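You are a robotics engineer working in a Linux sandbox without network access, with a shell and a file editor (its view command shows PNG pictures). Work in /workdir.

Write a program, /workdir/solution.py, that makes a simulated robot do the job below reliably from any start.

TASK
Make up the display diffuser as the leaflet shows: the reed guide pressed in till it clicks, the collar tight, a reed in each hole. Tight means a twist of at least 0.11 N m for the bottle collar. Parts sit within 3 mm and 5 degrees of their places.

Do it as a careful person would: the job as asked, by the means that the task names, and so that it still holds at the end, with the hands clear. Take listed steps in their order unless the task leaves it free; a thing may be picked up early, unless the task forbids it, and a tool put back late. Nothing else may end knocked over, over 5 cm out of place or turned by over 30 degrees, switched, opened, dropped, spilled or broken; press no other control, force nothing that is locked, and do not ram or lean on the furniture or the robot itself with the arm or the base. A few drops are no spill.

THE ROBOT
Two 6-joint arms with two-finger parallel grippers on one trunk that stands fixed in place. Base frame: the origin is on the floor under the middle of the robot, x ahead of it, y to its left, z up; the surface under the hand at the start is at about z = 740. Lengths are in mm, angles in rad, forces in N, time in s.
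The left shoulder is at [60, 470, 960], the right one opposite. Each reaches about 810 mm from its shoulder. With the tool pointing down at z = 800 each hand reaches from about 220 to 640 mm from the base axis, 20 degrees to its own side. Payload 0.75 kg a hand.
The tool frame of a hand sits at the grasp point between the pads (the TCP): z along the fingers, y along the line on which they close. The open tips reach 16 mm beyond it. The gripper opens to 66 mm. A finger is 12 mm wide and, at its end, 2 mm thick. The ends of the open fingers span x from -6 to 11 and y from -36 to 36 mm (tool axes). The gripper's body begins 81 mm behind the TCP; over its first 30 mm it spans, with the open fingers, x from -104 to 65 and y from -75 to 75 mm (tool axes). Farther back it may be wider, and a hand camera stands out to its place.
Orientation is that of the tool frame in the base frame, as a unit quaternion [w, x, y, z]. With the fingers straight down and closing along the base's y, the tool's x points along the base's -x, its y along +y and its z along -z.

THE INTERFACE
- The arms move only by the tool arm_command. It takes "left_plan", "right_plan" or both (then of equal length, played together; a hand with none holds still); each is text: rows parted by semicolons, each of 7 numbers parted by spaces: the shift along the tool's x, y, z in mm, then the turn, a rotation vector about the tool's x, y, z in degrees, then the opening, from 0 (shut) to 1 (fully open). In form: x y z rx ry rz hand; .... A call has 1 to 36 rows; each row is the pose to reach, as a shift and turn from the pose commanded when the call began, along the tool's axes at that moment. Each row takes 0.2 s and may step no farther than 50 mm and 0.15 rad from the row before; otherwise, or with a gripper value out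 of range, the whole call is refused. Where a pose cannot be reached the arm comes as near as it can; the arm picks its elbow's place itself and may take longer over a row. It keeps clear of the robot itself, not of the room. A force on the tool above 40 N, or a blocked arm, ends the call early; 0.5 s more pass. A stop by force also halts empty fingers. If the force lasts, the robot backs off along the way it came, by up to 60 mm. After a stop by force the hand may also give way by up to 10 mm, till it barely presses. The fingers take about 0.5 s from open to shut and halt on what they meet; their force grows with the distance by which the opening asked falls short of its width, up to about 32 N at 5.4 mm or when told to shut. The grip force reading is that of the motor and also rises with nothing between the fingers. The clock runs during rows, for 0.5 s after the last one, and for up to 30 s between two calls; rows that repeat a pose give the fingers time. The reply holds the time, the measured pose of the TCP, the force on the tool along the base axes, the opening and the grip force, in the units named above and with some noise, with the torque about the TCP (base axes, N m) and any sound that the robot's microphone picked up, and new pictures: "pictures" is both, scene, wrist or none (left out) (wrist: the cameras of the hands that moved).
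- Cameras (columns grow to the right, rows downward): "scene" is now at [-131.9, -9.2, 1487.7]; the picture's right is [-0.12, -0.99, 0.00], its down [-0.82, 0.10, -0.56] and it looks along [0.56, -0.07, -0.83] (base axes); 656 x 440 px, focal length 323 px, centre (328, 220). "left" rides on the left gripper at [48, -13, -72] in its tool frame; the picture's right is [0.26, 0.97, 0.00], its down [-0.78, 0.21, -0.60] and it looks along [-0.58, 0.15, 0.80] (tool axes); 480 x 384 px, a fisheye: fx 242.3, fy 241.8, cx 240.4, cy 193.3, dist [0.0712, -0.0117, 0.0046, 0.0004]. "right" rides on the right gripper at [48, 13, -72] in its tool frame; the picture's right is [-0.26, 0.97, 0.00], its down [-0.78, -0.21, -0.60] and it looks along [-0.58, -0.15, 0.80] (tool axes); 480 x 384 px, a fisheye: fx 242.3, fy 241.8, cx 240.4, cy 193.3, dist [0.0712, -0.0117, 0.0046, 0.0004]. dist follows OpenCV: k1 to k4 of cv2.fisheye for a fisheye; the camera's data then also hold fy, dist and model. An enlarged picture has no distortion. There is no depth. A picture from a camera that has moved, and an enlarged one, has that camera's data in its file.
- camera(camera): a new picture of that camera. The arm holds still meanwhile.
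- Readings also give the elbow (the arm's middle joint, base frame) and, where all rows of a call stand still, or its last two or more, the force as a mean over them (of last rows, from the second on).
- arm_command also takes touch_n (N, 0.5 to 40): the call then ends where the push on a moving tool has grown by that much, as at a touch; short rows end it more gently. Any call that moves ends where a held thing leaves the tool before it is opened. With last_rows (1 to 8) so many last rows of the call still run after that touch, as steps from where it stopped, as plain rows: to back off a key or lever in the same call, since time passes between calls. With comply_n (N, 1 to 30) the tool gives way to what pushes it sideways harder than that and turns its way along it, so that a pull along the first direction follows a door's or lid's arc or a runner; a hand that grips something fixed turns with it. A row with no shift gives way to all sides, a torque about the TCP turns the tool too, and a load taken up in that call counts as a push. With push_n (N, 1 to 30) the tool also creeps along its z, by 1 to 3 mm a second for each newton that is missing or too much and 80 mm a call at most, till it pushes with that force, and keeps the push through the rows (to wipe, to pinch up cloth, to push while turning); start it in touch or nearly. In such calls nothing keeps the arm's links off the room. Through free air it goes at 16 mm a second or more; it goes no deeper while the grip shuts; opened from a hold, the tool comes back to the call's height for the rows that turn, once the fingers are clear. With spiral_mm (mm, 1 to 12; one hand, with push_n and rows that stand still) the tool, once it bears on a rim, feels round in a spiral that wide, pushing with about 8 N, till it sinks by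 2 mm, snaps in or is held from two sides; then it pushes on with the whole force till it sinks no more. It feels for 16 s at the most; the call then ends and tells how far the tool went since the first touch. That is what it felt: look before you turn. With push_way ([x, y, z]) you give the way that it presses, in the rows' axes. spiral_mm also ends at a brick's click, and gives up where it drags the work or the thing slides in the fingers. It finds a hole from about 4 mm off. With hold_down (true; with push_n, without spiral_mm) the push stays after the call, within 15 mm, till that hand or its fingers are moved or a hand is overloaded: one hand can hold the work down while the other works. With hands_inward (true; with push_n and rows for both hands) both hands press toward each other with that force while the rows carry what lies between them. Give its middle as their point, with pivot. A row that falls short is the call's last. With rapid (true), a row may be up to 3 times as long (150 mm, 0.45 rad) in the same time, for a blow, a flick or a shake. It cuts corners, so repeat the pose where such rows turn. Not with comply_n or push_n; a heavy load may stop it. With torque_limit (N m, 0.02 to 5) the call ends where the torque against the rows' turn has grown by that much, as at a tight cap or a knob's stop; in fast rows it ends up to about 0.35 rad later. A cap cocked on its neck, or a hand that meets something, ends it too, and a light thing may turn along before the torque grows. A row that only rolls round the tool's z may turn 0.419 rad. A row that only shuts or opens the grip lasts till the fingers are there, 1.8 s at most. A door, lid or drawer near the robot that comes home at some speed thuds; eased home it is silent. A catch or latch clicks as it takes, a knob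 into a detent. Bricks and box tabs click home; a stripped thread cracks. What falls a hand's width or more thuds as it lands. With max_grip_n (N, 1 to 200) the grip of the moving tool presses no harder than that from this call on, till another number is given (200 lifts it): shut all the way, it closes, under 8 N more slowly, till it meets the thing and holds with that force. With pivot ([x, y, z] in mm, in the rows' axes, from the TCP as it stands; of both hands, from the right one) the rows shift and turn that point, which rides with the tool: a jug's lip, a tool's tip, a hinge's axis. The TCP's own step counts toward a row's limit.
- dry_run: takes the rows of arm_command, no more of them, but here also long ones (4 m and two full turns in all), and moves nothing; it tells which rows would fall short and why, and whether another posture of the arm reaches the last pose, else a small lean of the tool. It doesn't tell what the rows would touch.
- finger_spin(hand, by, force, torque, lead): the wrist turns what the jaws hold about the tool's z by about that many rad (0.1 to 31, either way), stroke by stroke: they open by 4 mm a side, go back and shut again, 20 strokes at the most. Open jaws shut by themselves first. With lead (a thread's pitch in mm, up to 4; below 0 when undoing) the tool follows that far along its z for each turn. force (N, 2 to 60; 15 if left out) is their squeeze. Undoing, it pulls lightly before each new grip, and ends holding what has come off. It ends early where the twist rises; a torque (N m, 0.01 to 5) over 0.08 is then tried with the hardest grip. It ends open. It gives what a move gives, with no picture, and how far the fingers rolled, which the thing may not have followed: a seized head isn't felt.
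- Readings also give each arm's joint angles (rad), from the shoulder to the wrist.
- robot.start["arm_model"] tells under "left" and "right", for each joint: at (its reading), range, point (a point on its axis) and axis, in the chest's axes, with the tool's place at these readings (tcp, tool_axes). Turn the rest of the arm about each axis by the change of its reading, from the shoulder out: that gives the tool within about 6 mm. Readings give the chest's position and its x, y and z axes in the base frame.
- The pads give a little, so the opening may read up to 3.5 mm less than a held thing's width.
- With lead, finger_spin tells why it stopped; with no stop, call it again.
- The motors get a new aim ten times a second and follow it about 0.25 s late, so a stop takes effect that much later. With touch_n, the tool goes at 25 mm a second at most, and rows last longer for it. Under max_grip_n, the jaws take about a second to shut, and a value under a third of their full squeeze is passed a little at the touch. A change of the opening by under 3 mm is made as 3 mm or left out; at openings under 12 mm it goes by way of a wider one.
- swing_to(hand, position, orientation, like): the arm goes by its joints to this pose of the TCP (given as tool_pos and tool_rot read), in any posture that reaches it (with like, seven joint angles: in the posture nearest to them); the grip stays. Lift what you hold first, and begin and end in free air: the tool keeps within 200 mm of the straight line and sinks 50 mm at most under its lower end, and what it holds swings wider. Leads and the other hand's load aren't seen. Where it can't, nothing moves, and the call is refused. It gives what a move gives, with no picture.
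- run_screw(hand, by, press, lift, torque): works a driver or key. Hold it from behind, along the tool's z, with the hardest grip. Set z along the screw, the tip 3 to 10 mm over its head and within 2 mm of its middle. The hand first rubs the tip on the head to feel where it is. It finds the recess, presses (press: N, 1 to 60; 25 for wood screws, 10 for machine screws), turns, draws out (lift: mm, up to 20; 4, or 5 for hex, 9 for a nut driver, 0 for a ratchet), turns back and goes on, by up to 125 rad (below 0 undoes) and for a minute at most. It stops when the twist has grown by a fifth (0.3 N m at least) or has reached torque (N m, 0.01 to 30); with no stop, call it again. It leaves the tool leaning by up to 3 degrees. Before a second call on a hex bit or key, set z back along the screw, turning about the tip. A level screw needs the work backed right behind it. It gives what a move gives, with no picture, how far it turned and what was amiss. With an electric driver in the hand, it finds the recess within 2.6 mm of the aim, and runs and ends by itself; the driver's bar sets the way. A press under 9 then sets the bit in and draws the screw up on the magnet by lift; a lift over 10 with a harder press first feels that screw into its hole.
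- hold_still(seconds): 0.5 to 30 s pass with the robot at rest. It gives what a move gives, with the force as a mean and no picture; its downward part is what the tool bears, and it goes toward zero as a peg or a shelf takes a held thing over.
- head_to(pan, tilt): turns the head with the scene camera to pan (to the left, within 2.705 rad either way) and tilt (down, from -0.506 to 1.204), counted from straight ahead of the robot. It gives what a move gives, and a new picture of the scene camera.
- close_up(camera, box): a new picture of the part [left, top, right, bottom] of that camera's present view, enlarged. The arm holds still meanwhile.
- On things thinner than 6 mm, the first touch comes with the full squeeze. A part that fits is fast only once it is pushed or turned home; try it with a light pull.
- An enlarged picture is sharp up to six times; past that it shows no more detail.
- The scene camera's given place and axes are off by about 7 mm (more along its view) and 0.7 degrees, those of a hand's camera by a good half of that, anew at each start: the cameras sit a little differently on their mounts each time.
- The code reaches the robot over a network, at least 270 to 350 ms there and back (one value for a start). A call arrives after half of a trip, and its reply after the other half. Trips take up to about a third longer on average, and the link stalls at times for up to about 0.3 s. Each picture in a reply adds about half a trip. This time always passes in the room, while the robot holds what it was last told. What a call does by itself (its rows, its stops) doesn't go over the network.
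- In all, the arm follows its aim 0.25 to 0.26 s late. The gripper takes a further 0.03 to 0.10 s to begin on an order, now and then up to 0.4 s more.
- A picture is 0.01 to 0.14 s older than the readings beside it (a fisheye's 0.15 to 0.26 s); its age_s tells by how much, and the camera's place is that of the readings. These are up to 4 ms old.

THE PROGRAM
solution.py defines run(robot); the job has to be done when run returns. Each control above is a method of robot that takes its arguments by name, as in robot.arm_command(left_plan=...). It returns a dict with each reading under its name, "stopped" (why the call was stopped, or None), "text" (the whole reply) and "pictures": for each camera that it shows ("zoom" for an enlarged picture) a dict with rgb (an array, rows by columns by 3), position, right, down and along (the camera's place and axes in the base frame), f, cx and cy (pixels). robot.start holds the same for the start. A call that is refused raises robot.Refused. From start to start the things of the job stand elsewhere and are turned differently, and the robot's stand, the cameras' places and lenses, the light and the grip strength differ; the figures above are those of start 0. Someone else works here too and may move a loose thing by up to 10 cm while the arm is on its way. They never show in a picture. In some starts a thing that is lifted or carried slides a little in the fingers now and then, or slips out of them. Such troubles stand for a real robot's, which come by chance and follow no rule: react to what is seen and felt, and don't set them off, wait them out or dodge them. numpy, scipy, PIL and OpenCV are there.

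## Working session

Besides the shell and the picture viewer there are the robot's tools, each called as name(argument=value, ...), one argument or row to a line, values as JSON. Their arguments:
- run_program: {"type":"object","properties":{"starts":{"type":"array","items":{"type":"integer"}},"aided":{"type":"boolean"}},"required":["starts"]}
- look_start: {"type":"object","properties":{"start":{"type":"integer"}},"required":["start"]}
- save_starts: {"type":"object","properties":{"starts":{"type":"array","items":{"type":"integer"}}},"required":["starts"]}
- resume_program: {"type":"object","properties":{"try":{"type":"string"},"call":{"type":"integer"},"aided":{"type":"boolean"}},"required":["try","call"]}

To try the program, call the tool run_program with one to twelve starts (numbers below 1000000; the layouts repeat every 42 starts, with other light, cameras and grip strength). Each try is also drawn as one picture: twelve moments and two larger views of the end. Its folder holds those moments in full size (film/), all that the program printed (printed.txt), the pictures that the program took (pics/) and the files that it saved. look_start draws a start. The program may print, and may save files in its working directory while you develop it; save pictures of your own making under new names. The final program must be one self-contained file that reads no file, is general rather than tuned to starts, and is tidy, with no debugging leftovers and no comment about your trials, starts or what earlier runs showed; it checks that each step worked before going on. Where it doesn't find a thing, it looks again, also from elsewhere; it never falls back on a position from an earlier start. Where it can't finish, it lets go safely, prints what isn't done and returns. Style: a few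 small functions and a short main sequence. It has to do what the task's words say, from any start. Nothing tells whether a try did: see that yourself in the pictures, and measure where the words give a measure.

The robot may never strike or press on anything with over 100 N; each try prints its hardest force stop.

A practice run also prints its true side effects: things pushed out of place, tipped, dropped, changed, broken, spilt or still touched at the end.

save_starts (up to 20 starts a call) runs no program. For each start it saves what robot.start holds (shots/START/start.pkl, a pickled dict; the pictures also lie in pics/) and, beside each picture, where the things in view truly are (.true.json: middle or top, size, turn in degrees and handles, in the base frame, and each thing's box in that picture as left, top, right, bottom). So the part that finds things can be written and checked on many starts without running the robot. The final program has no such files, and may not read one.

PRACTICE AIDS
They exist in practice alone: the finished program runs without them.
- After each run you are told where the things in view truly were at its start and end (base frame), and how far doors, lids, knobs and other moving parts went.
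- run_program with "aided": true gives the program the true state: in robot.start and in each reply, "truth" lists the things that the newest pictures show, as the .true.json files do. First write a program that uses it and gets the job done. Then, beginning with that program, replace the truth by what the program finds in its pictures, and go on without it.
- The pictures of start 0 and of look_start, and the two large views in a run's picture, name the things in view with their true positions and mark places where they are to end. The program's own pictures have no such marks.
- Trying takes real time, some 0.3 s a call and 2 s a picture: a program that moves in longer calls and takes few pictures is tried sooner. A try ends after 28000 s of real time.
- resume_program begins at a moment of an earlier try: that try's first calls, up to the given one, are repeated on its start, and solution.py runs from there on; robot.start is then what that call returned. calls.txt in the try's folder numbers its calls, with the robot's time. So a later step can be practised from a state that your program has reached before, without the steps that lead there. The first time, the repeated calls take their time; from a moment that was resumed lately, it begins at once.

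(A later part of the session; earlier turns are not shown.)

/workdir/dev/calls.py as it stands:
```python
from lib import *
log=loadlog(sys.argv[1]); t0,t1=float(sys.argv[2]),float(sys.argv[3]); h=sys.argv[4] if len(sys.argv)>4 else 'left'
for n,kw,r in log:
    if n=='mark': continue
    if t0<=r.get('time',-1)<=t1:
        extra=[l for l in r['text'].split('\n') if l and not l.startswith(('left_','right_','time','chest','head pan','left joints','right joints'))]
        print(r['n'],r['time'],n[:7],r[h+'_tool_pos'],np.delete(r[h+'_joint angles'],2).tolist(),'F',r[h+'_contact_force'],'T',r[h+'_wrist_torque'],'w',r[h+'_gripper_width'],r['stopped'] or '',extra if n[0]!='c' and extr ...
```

View /workdir/runs/039_start130/film.png

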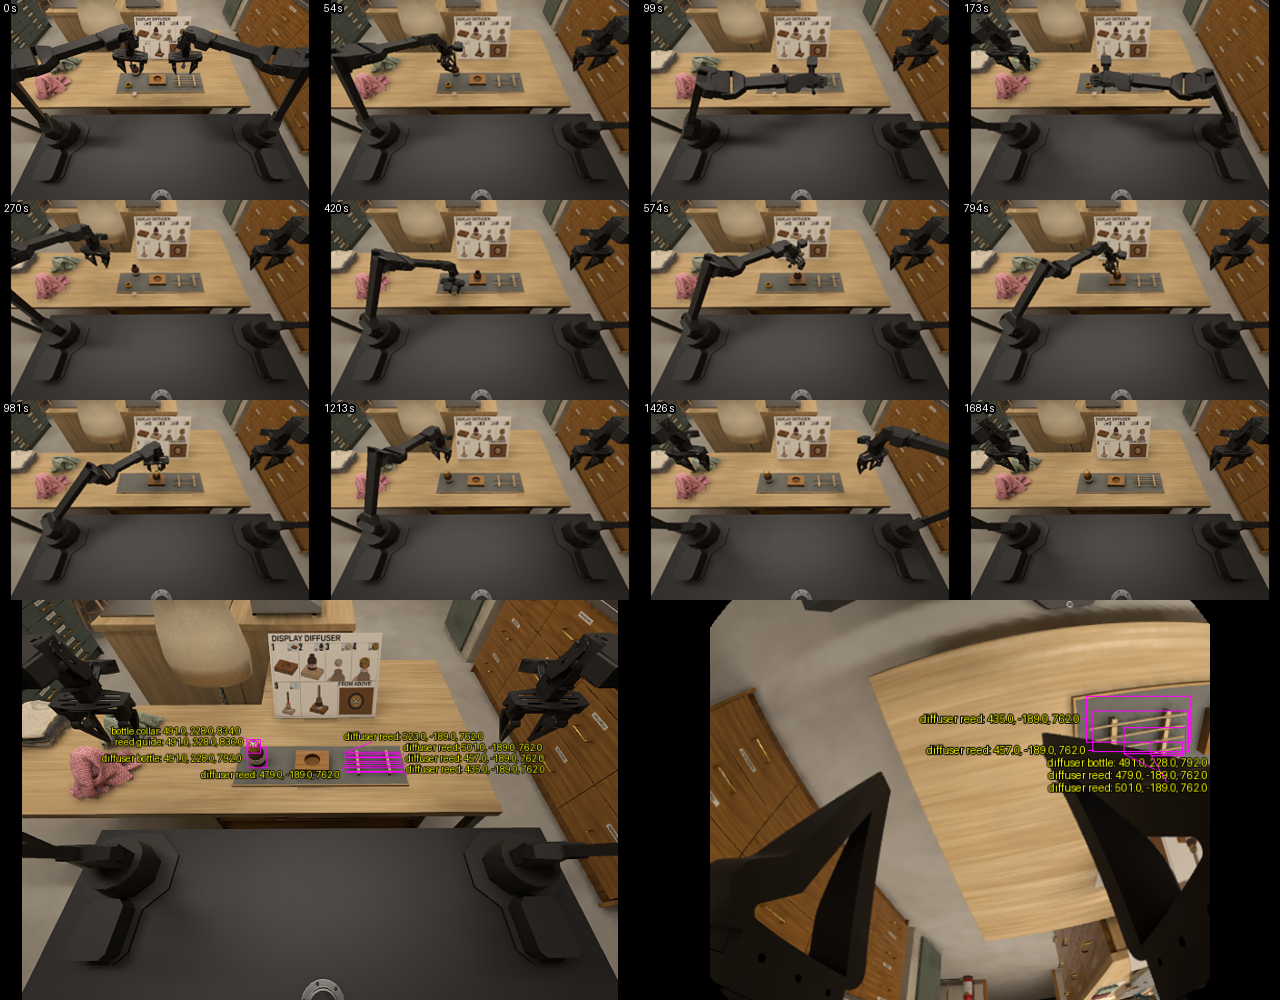

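```bash
cd /workdir; wc -l src/*.py; cd dev; python3 calls.py 039_start130 1110 1145 left; grep -n -E "twists|STEP|slid|Setback" ../runs/039_start130/trace.txt | head -60
```

```text
  129 src/p0_head.py
  210 src/p1_view.py
  297 src/p2_arm.py
   90 src/p3_board.py
  114 src/p4_parts.py
  160 src/p5_bench.py
  198 src/p6_plan.py
  301 src/p7_hands.py
  341 src/p8_job.py
 1840 total
603 1111.2 arm_com [470.1, 27.0, 886.1] [0.864, 0.97, 0.59, -0.122, 1.47, 1.136] F [-5.9, 8.0, -1.6] T [-0.03, 0.03, -0.06] w 56.8  
604 1112.6 arm_com [468.5, 28.5, 869.5] [0.866, 0.979, 0.63, -0.124, 1.436, 1.14] F [7.0, -7.9, 0.1] T [0.03, 0.06, -0.04] w 56.8  
605 1113.6 swing_t [470.6, 25.5, 878.2] [0.866, 0.976, 0.607, -0.122, 1.445, 1.141] F [5.6, -6.6, -1.1] T [0.03, 0.04, -0.09] w 56.8  
607 1115.4 hold_st [470.6, 25.3, 878.0] [0.866, 0.974, 0.611, -0.122, 1.44, 1.141] F [7.5, -9.2, 0.3] T [0.02, 0.04, -0.04] w 56.8  
609 1119.2 arm_com [470.7, 25.1, 889.7] [0.866, 0.986, 0.55, -0.122, 1.494, 1.131] F [-6.3, 7.1, -0.8] T [0.0, -0.06, 0.05] w 56.8  
610 1120.5 arm_com [475.3, 26.1, 863.7] [0.859, 0.998, 0.613, -0.122, 1.414, 1.133] F [-2.8, 2.3, 1.1] T [0.01, -0.02, -0.03] w 56.8  
611 1122.6 arm_com [477.9, 25.7, 857.4] [0.857, 1.021, 0.588, -0.124, 1.419, 1.133] F [0.5, -0.6, 1.4] T [0.03, 0.09, -0.04] w 56.8  
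612 1123.7 arm_com [477.2, 26.5, 854.2] [0.857, 1.021, 0.597, -0.124, 1.414, 1.133] F [-2.5, 3.6, 1.4] T [-0.04, 0.01, -0.03] w 56.8  
613 1124.8 arm_com [477.3, 27.0, 851.2] [0.855, 1.026, 0.597, -0.124, 1.414, 1.133] F [-3.2, 4.3, 0.7] T [0.03, 0.07, -0.03] w 56.8  
614 1126.2 arm_com [477.8, 26.4, 851.2] [0.855, 1.028, 0.597, -0.126, 1.41, 1.133] F [1.8, -2.1, 3.8] T [-0.02, 0.06, -0.09] w 40.8  
615 1127.5 hold_st [477.9, 26.4, 851.2] [0.855, 1.028, 0.597, -0.126, 1.408, 1.133] F [1.1, -3.2, 3.0] T [0.02, 0.09, -0.07] w 40.8  
616 1128.5 arm_com [477.9, 26.1, 851.0] [0.855, 1.037, 0.578, -0.124, 1.422, 1.133] F [-4.5, 5.0, 6.7] T [-0.24, -0.17, -0.02] w 40.8  
617 1129.6 arm_com [477.6, 27.0, 850.5] [0.857, 1.025, 0.606, -0.127, 1.403, 1.133] F [1.6, -1.5, 14.9] T [-0.16, -0.12, -0.11] w 40.8  
618 1132.1 arm_com [476.6, 29.0, 850.7] [0.838, 0.937, 0.777, -0.077, 1.265, 0.726] F [7.4, -7.7, 14.4] T [-0.03, -0.06, 0.13] w 40.8  
619 1134.5 arm_com [474.6, 31.7, 845.7] [0.813, 0.899, 0.866, 0.0, 1.19, 0.29] F [0.9, -2.9, 10.3] T [-0.13, -0.1, 0.17] w 39.6  
620 1136.9 arm_com [476.2, 33.2, 843.6] [0.784, 0.902, 0.869, 0.087, 1.185, -0.162] F [-2.4, 1.6, 13.7] T [-0.02, -0.16, 0.26] w 39.6  
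621 1140.0 arm_com [479.1, 37.9, 840.4] [0.749, 0.944, 0.801, 0.166, 1.26, -0.62] F [-4.7, 4.1, 13.3] T [-0.01, -0.32, 0.03] w 37.2  
622 1141.5 hold_st [479.2, 37.8, 840.4] [0.749, 0.944, 0.799, 0.166, 1.26, -0.62] F [-4.9, 3.4, 14.3] T [0.05, -0.28, 0.06] w 37.2  
38:  94  217.7 STEP survey
82: 131  311.8 STEP seat_bottle
135: 185  393.3 STEP seat_guide
237: 307  603.0 STEP screw_collar
281: 362  699.5 twists [0.06, 0.04] drag inf F [-6.   4.9  9.5]
306: 388  743.4  twists [0.08, 0.08, 0.07, 0.09] drag 0.08 F [-3.5  2.7 16.4]
330: 415  793.6  twists [0.07, 0.06, -0.01, 0.09, 0.05, 0.1] drag 0.065 F [-4.5  3.4 12.8]
354: 441  841.2  twists [0.07, 0.06, 0.04, 0.04, 0.06] drag 0.06 F [-5.   4.3 18.7]
378: 468  888.6  twists [0.05, 0.04, 0.08, 0.1, 0.09] drag 0.06 F [-3.3  2.3 12.6]
402: 490  923.2  twists [] drag 0.06 F [ 4.7 -6.3 17.1]
426: 517  966.7  twists [0.05, 0.04, 0.06, 0.09, 0.05] drag 0.05 F [-3.4  2.8 15.6]
450: 545 1013.7  twists [0.07, 0.09, 0.09, 0.1, 0.12] drag 0.05 F [-3.2  2.1 13.4]
474: 572 1058.1  twists [0.07, 0.07, 0.07, 0.09, 0.05] drag 0.05 F [-1.7  2.  15.8]
498: 599 1102.2  twists [0.04, 0.03, 0.09, 0.11, 0.08] drag 0.05 F [-3.5  1.9 13.8]
521: 621 1140.0  xx twist Setback the collar has slid in the fingers
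522: 621 1140.0 xx tighten Setback the collar has slid in the fingers
523: 621 1140.0 PRINT Setback: the collar has slid in the fingers
538: 631 1163.8   xx travel Setback the left arm was stopped on its way
539: 631 1163.8  xx put_down Setback the left arm was stopped on its way
540: 631 1163.8  PRINT Setback: the left arm was stopped on its way
552: 637 1173.5  xx put_down Setback the left hand was stopped
553: 637 1173.5  PRINT Setback: the left hand was stopped
563: 640 1178.3   xx travel Setback the collar has slipped out of the fingers
564: 640 1178.3  xx put_down Setback the collar has slipped out of the fingers
565: 640 1178.3  PRINT Setback: the collar has slipped out of the fingers
```

```bash
cd /workdir; cat src/p8_job.py
```

```text
# ---------------------------------------------------------------- the job

THREAD_PITCH, TIGHT = 3.0, 0.16
BOTTLE_HEIGHT, NECK, GUIDE_HEIGHT, COLLAR_HEIGHT = 43.0, 43.0, 43.5, 41.5


def height_on(bench, arm, shape, target, height):
    """How high above the target's middle two cameras show a part, if it stands straight there."""
    hide = [body.hull() for body in bench.parts.values() if body.shape is not target.shape]
    views = anchored(bench, arm, arm, target, target.p + height / 2 * UP, target.shape.size + 40, hide)
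    seen = search_again(views, Body(shape, target.p + height * UP))
    if seen.support < 0.35 or seen.merit < 2.5 or length((seen.p - target.p)[:2]) > 4 or angle(seen.axis, UP) > 0.2:
        raise Setback('the %s does not sit straight on the %s' % (shape.name, target.shape.name))
    bench.parts[shape] = Body(shape, seen.p)
    return seen.p[2] - target.p[2]


def on_neck(bench, shape):
    part, bottle = locate(bench, shape), bench.parts[BOTTLE]
    return length((part.p - bottle.p)[:2]) < 6 and angle(part.axis, UP) < 0.2


def seat_bottle(bench):
    plinth = bench.plinth
    arm = fetch(bench, BOTTLE, plinth.p + BOTTLE_HEIGHT * UP, 0.75)
    lower_into(bench, arm, plinth, 17, 17, 13)
    let_go(bench, arm)
    if abs(height_on(bench, arm, BOTTLE, plinth, BOTTLE_HEIGHT) - BOTTLE_HEIGHT) > 2.5:
        raise Setback('the bottle is not down in the recess')
    bench.parts[BOTTLE].p[2] = plinth.p[2] + BOTTLE_HEIGHT


def clicked(bench):
    return any('snap' in arm.heard for arm in bench.arms)


def press_home(bench, arm, bottle):
    """Press on the middle of the guide with the shut fingers till it clicks, or bears more than the click takes."""
    spin, lean = grid(np.arange(24) * np.pi / 12, np.arange(-0.4, 0.41, 0.1))
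    R, face = facing(spin, lean), (GUIDE_HEIGHT + GUIDE.height / 2) * UP
    tips = np.column_stack([3 + 5 * np.clip(lean / 0.1, -1, 1), 0 * lean, 0 * lean + 16.5])
    hand = face - np.einsum('nij,nj->ni', R, tips)
    best = np.argmin(rate(bench, arm, bottle.p + hand, R, 0, 30, [bottle, bench.parts[GUIDE]]) + np.abs(lean))
    hand, R, tip = hand[best], R[best], tips[best]
    visit(bench, arm, bottle.p + hand + 30 * UP, R)
    height_on(bench, arm, GUIDE, bottle, GUIDE_HEIGHT + 1)
    arm.grip(0)
    arm.poise(bottle.p + hand + 6 * UP, R, tip, within=1.0)
    arm.feel(-14 * UP)
    forces = [0.0, 0.0]
    while len(forces) < 30 and min(forces[-2:]) < (12 if clicked(bench) else 32) and arm.bear(2.0, bottle.p + face, tip):
        forces.append(arm.force[2])
    arm.ease()
    arm.glide(bottle.p + hand + 30 * UP, R)
    arm.grip(JAWS)
    if not clicked(bench) and max(forces) < 30:
        raise Setback('the reed guide has not clicked')


def seat_guide(bench):
    bottle = bench.parts[BOTTLE]
    arm = nearest_first(bench, bottle.p)[0]
    if not clicked(bench) and not on_neck(bench, GUIDE):
        arm = fetch(bench, GUIDE, bottle.p + GUIDE_HEIGHT * UP, 0.45)
        lower_into(bench, arm, bottle, NECK, 6, 2)
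        let_go(bench, arm)
    press_home(bench, arm, bottle)
    if height_on(bench, arm, GUIDE, bottle, GUIDE_HEIGHT) > GUIDE_HEIGHT + 3:
        raise Setback('the reed guide has not gone home')
    bench.parts[GUIDE].p = bottle.p + GUIDE_HEIGHT * UP


def twist(arm, press, most):
    """Turn the held collar clockwise as far as the arm goes, bearing down on it; true if it got tight."""
    (p, R), middle, path = arm.pose(), arm.carried().p, [arm.q]
    for turned in np.arange(0.1, most, 0.1):
        Q = turn(-turned * UP)
        q = arm.joints(middle + Q @ (p - middle) - turned / (2 * np.pi) * THREAD_PITCH * UP, Q @ R, path[-1])
        if not within(q):
            break
        path.append(q)
    for share in (0.5, 1):
        arm.load = -share * press
        arm.follow([path[0] + arm.sag(path[0])])
    aims, twists, tight = arm.aims(path), [], False
    for k in range(1, len(aims), 4):
        free = arm.follow(aims[k:k + 4])
        twists.append(arm.torque[2])
        tight = len(twists) > 2 and np.mean(twists[-3:]) > arm.drag + TIGHT and min(twists[-3:]) > arm.drag + TIGHT / 2
        if tight or not free:
            break
    arm.load = 0.0
    if len(twists) > 2:
        arm.drag = min(arm.drag, np.median(twists))
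    return tight


def best_stroke(bench, arm, collar):
    """The hold on the collar, and the tool's axes, from which the hand can turn it far with little lean."""
    spins, strokes = bearing(collar.p - arm.base) + np.arange(2.4, -2.41, -0.1), []
    for lean in np.arange(0, 0.61, 0.1):
        own = facing(0, lean).T
        held, R = Body(COLLAR, PAD * UP - COLLAR.grips[0] * own[:, 2], own), facing(spins, lean)
        p = collar.p - R @ held.p
        free = rate(bench, arm, p, R, opening_for(COLLAR), run_up(held), bench.parts.values()) < SQUEEZE
        bounds = np.flatnonzero(np.diff(np.r_[0, free, 0])).reshape(-1, 2)
        strokes += [(0.1 * (end - start - 1) - 4 * lean, 0.1 * (end - start - 1), held, R[start]) for start, end in bounds]
    if not strokes:
        raise Failed('no hand can turn the collar')
    return max(strokes, key=lambda stroke: stroke[0])[1:]


def tighten(bench, arm, bottle):
    """Turn the collar, stroke by stroke, till it is down and the twist has risen enough; once down, bear on it harder."""
    tight, press = False, 19
    for _ in range(24):
        collar = bench.parts[COLLAR]
        span, held, R = best_stroke(bench, arm, collar)
        if not tight:
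            visit(bench, arm, collar.p - R @ held.p - run_up(held) * R[:, 2], R, opening_for(COLLAR))
        height = height_on(bench, arm, COLLAR, bottle, max(collar.p[2] - bottle.p[2], COLLAR_HEIGHT))
        if tight and height < COLLAR_HEIGHT + 4:
            return
        if tight:
            raise Setback('the collar is stuck before it is down')
        clasp(arm, Body(COLLAR, bottle.p + max(height, COLLAR_HEIGHT) * UP), held, R)
        tight = twist(arm, press, span)
        let_go(bench, arm)
        press = min(press + 2 * (height < COLLAR_HEIGHT + 1), 27)
    raise Setback('the collar does not get tight')


def screw_collar(bench):
    bottle = bench.parts[BOTTLE]
    arm = nearest_first(bench, bottle.p)[0]
    if not on_neck(bench, COLLAR):
        arm = fetch(bench, COLLAR, bottle.p + (COLLAR_HEIGHT + 6) * UP, 0.45)
        lower_into(bench, arm, bottle, GUIDE_HEIGHT + GUIDE.height / 2, 16, 5)
        twist(arm, 10, 2.5)
        let_go(bench, arm)
    tighten(bench, arm, bottle)
    bench.parts[COLLAR].p = bottle.p + COLLAR_HEIGHT * UP


def watch(bench, watcher):
    """Put a hand's camera beside the bottle, across the sight of the head's."""
    R = facing(-watcher.side * np.pi / 2, 0.3)
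    travel(bench, watcher, bench.parts[COLLAR].p + [0, 200 * watcher.side, 160] - R @ watcher.mount[0], R)


def find_holes(bench, arm, watcher):
    """The top of the guide, turned so that its holes lie where the pictures are darkest."""
    collar = bench.parts[COLLAR]
    views = anchored(bench, arm, watcher, collar, collar.p + 10 * UP, 35)
    mouths = [Body(MOUTH, collar.p + 10 * UP, turn(yaw * UP)) for yaw in np.radians(np.arange(0, 72, 3))]
    mouth = min(mouths, key=lambda mouth: sum(view.sample(view.tone, view.project(mouth.at(MOUTH.holes - UP))).sum()
                                              for view in views))
    mouth = search(views, [mouth], np.zeros((1, 3)), 0.8, [1, 1, 0.01, 0.001, 0.001, 0.05], 1)
    if mouth.support < 0.35:
        raise Setback('the holes of the guide are not to be seen')
    return mouth


def find_reeds(bench):
    """Look for the reeds that are still loose."""
    for views in lookouts(bench):
        bench.lying = bench.reeds_in(views)[:len(MOUTH.holes) - len(bench.standing)]
        bench.lying = [reed for reed in bench.lying if reed.merit > 0.45]
        if bench.lying:
            return
    raise Failed('a reed is nowhere to be seen')


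def take_reed(bench, arm, watcher):
    """Take the loose reed that is easiest to take, by one of its ends."""
    ways = []
    for k, reed in enumerate(list(bench.lying)):
        for R in (reed.R, reed.R * [1, -1, -1]):
            bench.lying[k] = Body(REED, reed.p, R)
            ways += [(pick.cost + 2 * abs(lean_of(pick.held) - np.pi / 2) - 3 * reed.merit, k, R, pick)
                     for pick in picks(bench, arm, bench.lying[k], np.radians([60, 75, 90, 105]))]
        bench.lying[k] = reed
    if not ways:
        raise Setback('no reed can be taken')
    _, k, R, pick = min(ways, key=lambda way: way[0])
    aside = (pick.p[1] - bench.plinth.p[1]) * arm.side > 60
    take(bench, pick, Body(REED, bench.lying.pop(k).p, R), watcher if aside else None)


def hanging(arm, point):
    """The tool pose at which the held reed hangs straight down with its tip at a point."""
    p = point
    for _ in range(3):
        p, R = upright(arm, facing(bearing(p - arm.base), lean_of(arm.held)), point)
    return p, R


def sight_reed(bench, arm, watcher, mouth):
    """See from two sides how the reed hangs; true if it was about as thought."""
    reed, bunch = arm.carried(), mouth.p + COLLAR.corners * [0.65, 0.65, 5] + 60 * UP
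    views = anchored(bench, arm, watcher, mouth, mouth.p + 70 * UP, 115, [body.hull() for body in (reed, *bench.standing)])
    views = [view.without([bunch] if bench.standing else []) for view in views]
    pad, across, steps = reed.at(REED.grips[0] * UP), arm.pose()[1][:, 1], np.arange(-8, 9)
    swings = [turn(a * across + b * np.cross(across, UP)) for a, b, _ in box(np.arange(-0.2, 0.21, 0.02), (-0.02, 0, 0.02), 0)]
    seen = search(views, [Body(REED, pad + Q @ (reed.p - pad), Q @ reed.R) for Q in swings], box(steps, steps, 0), 1.0,
                  [2, 2, 0.01, 0.02, 0.02, 0.02], 4)
    if len(views) < 2 or seen.support < 0.5:
        return False
    arm.carry(seen)
    return angle(seen.axis, reed.axis) < 0.03


def stand_reed(bench, arm, watcher, mouth, hole):
    """Lower the held reed through a hole and let it go; on the hole's inner side and from a light grip, so that it falls straight."""
    hole, beside = 0.89 * hole, mouth.p + [-28, 28 * arm.side, 28]
    travel(bench, arm, *hanging(arm, beside))
    for _ in range(8):
        if sight_reed(bench, arm, watcher, mouth):
            arm.glide(*hanging(arm, mouth.at(hole) + 20 * UP))
            arm.poise(*hanging(arm, mouth.at(hole) + 9 * UP), arm.held.at(REED.foot))
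            if arm.feel(-22 * UP):
                break
            arm.glide(*hanging(arm, mouth.at(hole) + 25 * UP))
        arm.glide(*hanging(arm, beside))
    else:
        raise Setback('the reed does not go into its hole')
    p, R = hanging(arm, mouth.at(hole) - 70 * UP)
    arm.advance((p - arm.pose()[0]) * UP, max_grip_n=LIGHT_GRIP)
    arm.grip(14)
    back = heading(bearing(-R[:, 2]))
    arm.glide(p + 25 * UP + 10 * back, R)
    arm.glide(p + 50 * UP + 100 * back, R)


def filled(view, mouth, hole):
    """Whether the tan of a reed crosses the pale far rim of a hole."""
    colours = cv2.GaussianBlur(view.rgb + np.float32(4), (0, 0), 1)
    rim = mouth.at(hole) + 2.8 * heading(bearing(mouth.p - view.p) + np.linspace(-0.7, 0.7, 13))
    rim, face = (view.sample(colours, view.project(points)) for points in (rim, mouth.at(circle([0, 0, 0], 4.5, 40)[0])))
    pale = np.percentile(face, 90, 0)
    return np.max(rim[:, 0] / rim[:, 2]) > 1.27 * pale[0] / pale[2]


def empty_holes(bench, arm):
    """Look which holes have no reed yet; first come those that the arm and the head's camera find at the back."""
    mouth = bench.mouth
    view = bench.scene.picture(mouth.p, 60).without(arm.solids())
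    moved = misplacement(view.without([reed.hull() for reed in bench.standing]), mouth, 0.01)
    if moved is None:
        raise Setback('the holes of the guide are not where they were')
    bench.shift_plinth(moved * (1 - UP))
    front = unit((arm.base - mouth.p) * (1 - UP)) + 0.5 * unit((view.p - mouth.p) * (1 - UP))
    bench.standing = [Body(REED, mouth.at(hole) + 10 * UP) for hole in MOUTH.holes if filled(view, mouth, hole)]
    return sorted((hole for hole in MOUTH.holes if not filled(view, mouth, hole)), key=lambda hole: mouth.at(hole) @ front)


def add_reed(bench):
    """Stand a reed in the next empty hole."""
    arm, watcher = nearest_first(bench, bench.rails[1].p)
    if not bench.mouth:
        find_reeds(bench)
        find_plinth(bench)
        watch(bench, watcher)
        bench.mouth = find_holes(bench, arm, watcher)
    holes = empty_holes(bench, arm)
    if not holes:
        return
    if not bench.lying:
        find_reeds(bench)
    take_reed(bench, arm, watcher)
    if watcher.parked:
        watch(bench, watcher)
    stand_reed(bench, arm, watcher, bench.mouth, holes[0])
    if len(empty_holes(bench, arm)) >= len(holes):
        raise Setback('the reed does not stand in its hole')


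def free_hand(bench, arm):
    """Put down what a hand holds, draw it back and park it."""
    if arm.held:
        if arm.held.shape is not REED and not check_grip(arm):
            arm.carry(arm.carried().moved(-arm.held.shape.height / 2 * UP))
        put_down(bench, arm, arm)
    elif not arm.parked:
        arm.grip(max(arm.opening, min(arm.width + 20, JAWS)))
        p, R = arm.pose()
        if within(arm.joints(p - 30 * R[:, 2], R, arm.q)):
            arm.glide(p - 30 * R[:, 2], R)
    park(bench, [other for other in bench.arms if other is not arm])


def recover(bench):
    """After a setback, get the hands empty and out of the way, and doubt all that was seen."""
    for arm in 3 * bench.arms:
        try:
            free_hand(bench, arm)
        except Setback as setback:
            print('Setback:', setback)
        if arm.lost and arm.lost.shape is not REED:
            bench.parts[arm.lost.shape] = bench.fallen(arm.lost)
        arm.lost = None
    bench.sure, bench.lying = False, []


def survey(bench):
    for shape in (BOTTLE, GUIDE, COLLAR):
        locate(bench, shape)


def persevere(bench, step, tries=6):
    """Do a step, and after a setback do it again."""
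    for _ in range(tries):
        try:
            return step(bench)
        except Setback as setback:
            print('Setback:', setback)
            recover(bench)
            find_plinth(bench)
    raise Failed('too many setbacks')


def build(bench, steps):
    """Work through the steps, and strike each off when it is done."""
    try:
        while steps:
            persevere(bench, steps[0][0])
            del steps[0]
    except Failed:
        recover(bench)
        raise
    park(bench)


def run(robot):
    steps = [(survey, 'finding the parts'), (seat_bottle, 'the bottle'), (seat_guide, 'the reed guide'),
             (screw_collar, 'the collar')] + [(add_reed, 'a reed')] * len(MOUTH.holes)
    try:
        build(set_up(robot), steps)
    except (Failed, Setback, robot.Refused) as reason:
        print('Stopped: %s. Not done: %s.' % (reason, ', '.join(name for _, name in steps) or 'parking the arms'))
```

```bash
cd /workdir; cat src/p7_hands.py
```

```text
# ---------------------------------------------------------------- moving and looking

def travel(bench, arm, p, R):
    """Take a hand to a pose, clear of everything on the bench."""
    goal = arm.joints(p, R)
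    for _ in range(3):
        if arm.follow(np.repeat(arm.aims(way_to(bench, arm, goal, TABLE + (25 if arm.held else 130))), 2, 0)):
            return arm.swing(goal)
        if arm.reply['stopped']:
            break
    raise Setback('the %s arm was stopped on its way' % arm.name)


def parking(arm):
    return arm.shoulder + [250, 0, 90], facing(0, 0)


def park(bench, but=()):
    """Get the arms out of the way."""
    for arm in bench.arms:
        if arm not in but and not arm.parked:
            travel(bench, arm, *parking(arm))
            arm.parked = True


def visit(bench, arm, p, R, opening=JAWS, staying=None):
    park(bench, [arm, staying])
    arm.grip(opening)
    travel(bench, arm, p, R)


def calibrate(bench, arm):
    """Look at the board from postures that differ as much as they can."""
    board = bench.board
    swing, pitch, roll, along, far = grid([-0.6, 0, 0.6], [-0.3, 0, 0.3, 0.6], [-0.9, 0, 0.9], [-100, 0, 100], [230, 320])
    target = board.seat + along[:, None] * board.R[:, 1]
    R = facing(bearing(target - arm.shoulder) + swing, pitch, roll + swing)
    p = viewing(arm, target, far, R)
    q = arm.joints(p, R)
    q = q[within(q) & (q[:, 2] < 2.3) & (q[:, 4] > 0.5) & (p[:, 2] > 900) & (p[:, 1] * arm.side > -200) &
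          (p[:, 0] > 260) & (p[:, 0] < board.centre[0] + 110)]
    spread = q * [3, 2, 2, 1.5, 1.5, 0.7]
    choice, gaps = length(spread - spread.mean(0)).argmin(), np.inf
    for _ in range(min(len(q), 14)):
        visit(bench, arm, *arm.pose(q[choice]))
        arm.look(board)
        if len(arm.sightings) == 8:
            return
        gaps = np.minimum(gaps, length(spread - spread[choice]))
        choice = gaps.argmax()
    if len(arm.sightings) < 4:
        raise Failed('the %s hand cannot make out the board' % arm.name)


def set_up(robot):
    arms = [Arm(robot, 'left'), Arm(robot, 'right')]
    for arm in arms:
        arm.swing(arm.joints(*parking(arm)))
        arm.parked = True
    bench = Bench(Scene(robot), arms)
    for arm in arms:
        calibrate(bench, arm)
    return bench


def plain(body):
    """Whether the pictures leave no doubt about this fit."""
    return body.merit > 3.0 and body.allround > 0.3 and body.merit * body.support > (1.6 if body.shape is BOTTLE else 2.1)


def look_at(bench, point, distance, radius, but=()):
    """A close-up from the hand that sees a point best."""
    arm, p, R = vantage(bench, nearest_first(bench, point), point, distance, 20, but)
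    visit(bench, arm, p, R)
    return arm.picture(point, radius).without(arm.solids()[:2])


def lookouts(bench):
    """Sets of pictures of the table: from the head, then from the hands, first of what the platform hides."""
    park(bench)
    yield bench.tiles()
    x, y = bench.board.centre[:2]
    strip = box(bench.platform.p[0] + 30, y + np.array([200, 60, -80, -220, 340]), FELT + 11)
    rest = box([x - 100, x + 20, x + 140], y + np.array([100, -100, 300, -300]), FELT + 11)
    for point in [*strip, *rest]:
        try:
            yield [look_at(bench, point, 260, 125)]
        except Setback:
            continue


def make_out(bench, view, guess):
    """The part near a guess, if the picture shows it plainly and it is not the other small part."""
    shape = guess.shape
    rivals = [shape] if shape is BOTTLE else [shape, COLLAR if shape is GUIDE else GUIDE]
    rough = [bench.resting(view, rival, guess.p, 0.3 * shape.height + 8) for rival in rivals]
    rough.append(Body(shape, view.on_level(view.project(rough[0].p), bench.fallen(rough[0]).p[2])))
    part = max([search_near([view], guess, 12, 0.08)] + [search_near([view], body, 4, 0.08) for body in rough], key=worth)
    return part if part.shape is shape and plain(part) else None


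def inspect(bench, guess):
    """The part that a hand's camera finds where it is guessed to be, or None."""
    shape = guess.shape
    bench.parts[shape] = guess
    return make_out(bench, look_at(bench, guess.p, 170 + shape.height / 2, 1.5 * shape.size + 20, [guess]), guess)


def locate(bench, shape):
    """Find a part: where it was last seen, or else wherever the cameras show it."""
    if bench.sure and shape in bench.parts:
        return bench.parts[shape]
    part = shape in bench.parts and inspect(bench, bench.parts[shape])
    places = lookouts(bench)
    while not part:
        bench.parts.pop(shape, None)
        views = next(places, None)
        if views is None:
            raise Failed('the %s is nowhere to be seen' % shape.name)
        guesses = bench.guesses(views, shape, 10)[:3] if len(views) > 1 else bench.guesses(views, shape, 5)[:1]
        part = next(filter(None, (inspect(bench, guess) for guess in guesses if guess.merit > 1.4)), None)
    bench.parts[shape], bench.sure = part, True
    return part


def misplacement(view, body, rise):
    """How far from its known place a picture shows an upright body that may be so far off in height, or None."""
    steps = np.arange(-8, 9)
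    seen = search([view], [body], box(steps, steps, 0), 0.8, [2, 2, rise, 0.001, 0.001, 0.001], 1)
    return seen.p - body.p if seen.support > (0.3 if seen.merit > 4 else 0.45) and seen.count > 30 else None


def find_plinth(bench):
    """Look for the plinth where it was last seen, or else round about."""
    plinth, spread = bench.plinth, [3, 3, 0.01, 0.001, 0.001, 0.05]
    cells, rough, fine = np.arange(-120, 121, 40), np.arange(-20, 21, 2.5), np.arange(-8, 9)

    def fitted(view, guess):
        hidden = [body.hull() + guess.p - plinth.p for body in stack(bench)[1:]]
        return search([view.without(hidden)], [guess], box(fine, fine, 0), 1.0, spread, 1)

    seen = fitted(bench.scene.picture(plinth.p, 90).without_robot(), plinth)
    if seen.support < 0.65:
        view = bench.scene.picture(plinth.p, 210).without_robot()
        guesses = [Body(PLINTH, plinth.p + [x, y, 0], turn(yaw * UP) @ plinth.R)
                   for x, y, yaw in box(cells, cells, np.linspace(-0.4, 0.4, 9))]
        guess = search([view], guesses, box(rough, rough, 0), 2.0, spread, 4)
        seen = max((fitted(view, guess.moved(shift)) for shift in box((0, -16, 16), 0, 0)), key=worth)
    if seen.support > 0.65:
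        bench.shift_plinth((seen.p - plinth.p) * (1 - UP))
        plinth.R = seen.R


def anchored(bench, arm, eye, target, around, radius, hide=()):
    """Close-ups from the head and from the hand eye that agree on where the target stands."""
    far, near = (camera.picture(around, radius).without(arm.solids()) for camera in (bench.scene, eye))
    moved = misplacement(far.without(hide), target, 0.01)
    if moved is not None:
        bench.shift_plinth(moved * (1 - UP))
    parts, sighted = [body.hull() for body in bench.parts.values()], False
    for body, rise, hidden in ((bench.plinth, 1.5, [*hide, *parts]), (target, 0.01, hide)):
        error = misplacement(near.without(hidden), body, rise)
        if error is not None:
            near, sighted = near.placed(near.p - error, near.R), True
            eye.errors[12:15] -= error
    if not sighted or (moved is None and error is None):
        raise Setback('the %s is not where it was' % target.shape.name)
    return [near] if moved is None else [far, near]


# ---------------------------------------------------------------- taking and putting

def clasp(arm, part, held, R):
    """From a little way back, bring the pads round a part and shut them."""
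    p, way = part.p - R @ held.p, R[:, 2]
    if not (arm.glide(p - run_up(held) * way, R) and arm.glide(p - 12 * way, R)):
        raise Setback('the hand was stopped on its way to the %s' % part.shape.name)
    arm.poise(p - 6 * way, R, way=way, within=1.0)
    if not arm.feel(6 * way):
        arm.ease()
    arm.grip(0)
    arm.rest()
    if not 1.0 < arm.width / part.shape.radius < 2.3:
        raise Setback('the fingers have not got the %s' % part.shape.name)
    arm.carry(part)


def reed_near(view, reed):
    """Find a lying reed again: first its line, then where that line ends."""
    turned = [Body(REED, reed.p, turn(yaw * UP) @ reed.R) for yaw in (0, -0.02, 0.02)]
    seen = search([view], turned, np.outer(np.arange(-9, 10), np.cross(reed.axis, UP)), 0.8, [1, 1, 0.3, 0.002, 0.002, 0.02], 3)
    steps, side = np.arange(-15, 15.1, 0.5), 4 * unit(np.cross(seen.axis, view.p - seen.p))
    axis = seen.at(np.outer(steps, UP) - REED.foot)
    on, left, right = (view.sample(view.tone[..., 0], view.project(axis + k * side)) for k in (0, 1, -1))
    ridge = on - np.maximum(left, right)
    seen.p += steps[np.argmax(np.cumsum(ridge - ridge[:8].mean() / 2) - 0.2 * np.abs(steps))] * seen.axis
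    return seen


def take(bench, pick, part, staying=None):
    """Look at a part once more from just above it, take it and lift it."""
    arm, held, shape = pick.arm, pick.held, part.shape
    visit(bench, arm, pick.p - run_up(held) * pick.R[:, 2], pick.R, opening_for(shape), staying)
    if shape is REED:
        seen = reed_near(arm.picture(part.at(70 * UP), 90).without(arm.solids()[:2]), part)
    else:
        seen = search_near([arm.picture(part.p, 1.25 * shape.size + 14).without(arm.solids()[:2])], part, 7, 0.06)
    if seen.merit * seen.support < 1:
        bench.missed += [part] if shape is REED else []
        raise Setback('the %s is no longer where it was' % shape.name)
    clasp(arm, seen, held, turn_onto(part.axis, seen.axis) @ pick.R)
    p, R = arm.pose()
    arm.glide(p - 40 * R[:, 2], R)


def check_grip(arm):
    """See how the part lies in the hand; true if it was made out."""
    part = arm.carried()
    view = arm.picture(part.p, 1.25 * part.shape.size + 14).without(arm.solids()[:2])
    seen = search_again([view], arm.carried(), part.shape.height / 2)
    made_out = seen.support > 0.45 and seen.merit > 1.2
    if made_out:
        arm.carry(seen)
    return made_out


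def let_go(bench, arm):
    """Open the fingers and draw back from the part."""
    arm.ease()
    part, back = arm.carried(), run_up(arm.held)
    p, R = arm.pose()
    arm.grip(opening_for(part.shape))
    arm.glide(p - back * R[:, 2], R)
    if part.shape is not REED:
        bench.parts[part.shape] = part


def put_down(bench, arm, taker):
    """Put the held part on a free place where the taker reaches it, as upright as can be."""
    _, p, R = best_stop(bench, [arm, taker], arm.held)
    if p is None:
        raise Setback('there is no place to put the %s down' % arm.held.shape.name)
    travel(bench, arm, p + 20 * UP, R)
    arm.poise(p + 7 * UP, R, within=2.0)
    arm.feel(-60 * UP)
    let_go(bench, arm)


def fetch(bench, shape, centre, most_lean):
    """Get a part into a hand that can fit it with its middle at this point; on the way it is put down and turned as needed."""
    for _ in range(6):
        part = locate(bench, shape)
        pick, direct = next_move(bench, part, centre, most_lean)
        take(bench, pick, part)
        del bench.parts[shape]
        check_grip(pick.arm)
        if direct and abs(lean_of(pick.arm.held)) < most_lean + 0.15:
            return pick.arm
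        put_down(bench, pick.arm, nearest_first(bench, centre)[0])
        bench.sure = False
    raise Setback('the %s will not stand upright' % shape.name)


def upright(arm, R, point):
    """The tool pose, near to these axes, at which the held part stands upright with its foot at a point."""
    R = turn_onto(R @ arm.held.axis, UP) @ R
    return point - R @ arm.held.at(arm.held.shape.foot), R


def lower_into(bench, arm, target, height, depth, least):
    """Line the held part up over a rim so high above the target's middle, and lower it till it stops, at least so deep."""
    shape, rim = arm.held.shape, target.p + height * UP
    others = [body for body in stack(bench)[1:] if body is not target]
    _, _, R = best_placing(bench, arm, arm.held, rim - depth * UP - shape.foot, 0, stack(bench), rim)
    travel(bench, arm, *upright(arm, R, rim + 16 * UP))
    nudge = np.zeros(3)
    for attempt in range(10):
        part = arm.carried()
        hide = [body.hull() for body in (part, *others)]
        seen = search_again(anchored(bench, arm, arm, target, (part.p + target.p) / 2, target.shape.size + 40, hide),
                            arm.carried(), shape.height / 2)
        slid = length(seen.p - arm.carried().p) > 10 or angle(seen.axis, part.axis) > 0.35
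        if seen.support > 0.52:
            arm.carry(seen)
        if slid or seen.merit < 1.2:
            raise Setback('the %s does not lie in the fingers as it did' % shape.name)
        rim, foot = target.p + height * UP, arm.held.at(shape.foot)
        p, R = upright(arm, R, rim + 5 * UP + nudge)
        miss = length(arm.off(p, R, foot)[:2])
        if miss > 0.5 or not attempt:
            arm.poise(p, R, foot)
        if miss < 1.5 and attempt:
            arm.feel(-(depth + 11) * UP)
            gap = arm.carried().at(shape.foot) - rim
            centred = length(gap[:2]) < 0.8 and gap[2] < 0.5
            if -gap[2] > (least if attempt < 3 else min(least, 4)) or (centred and attempt > 5):
                return
            nudge = turn(2.4 * UP) @ nudge if nudge.any() and attempt % 2 else -1.1 * unit(arm.off(p, R, foot) * (1 - UP))
            arm.poise(*upright(arm, R, rim + 5 * UP + nudge), foot)
    raise Setback('the %s does not go in' % shape.name)
```

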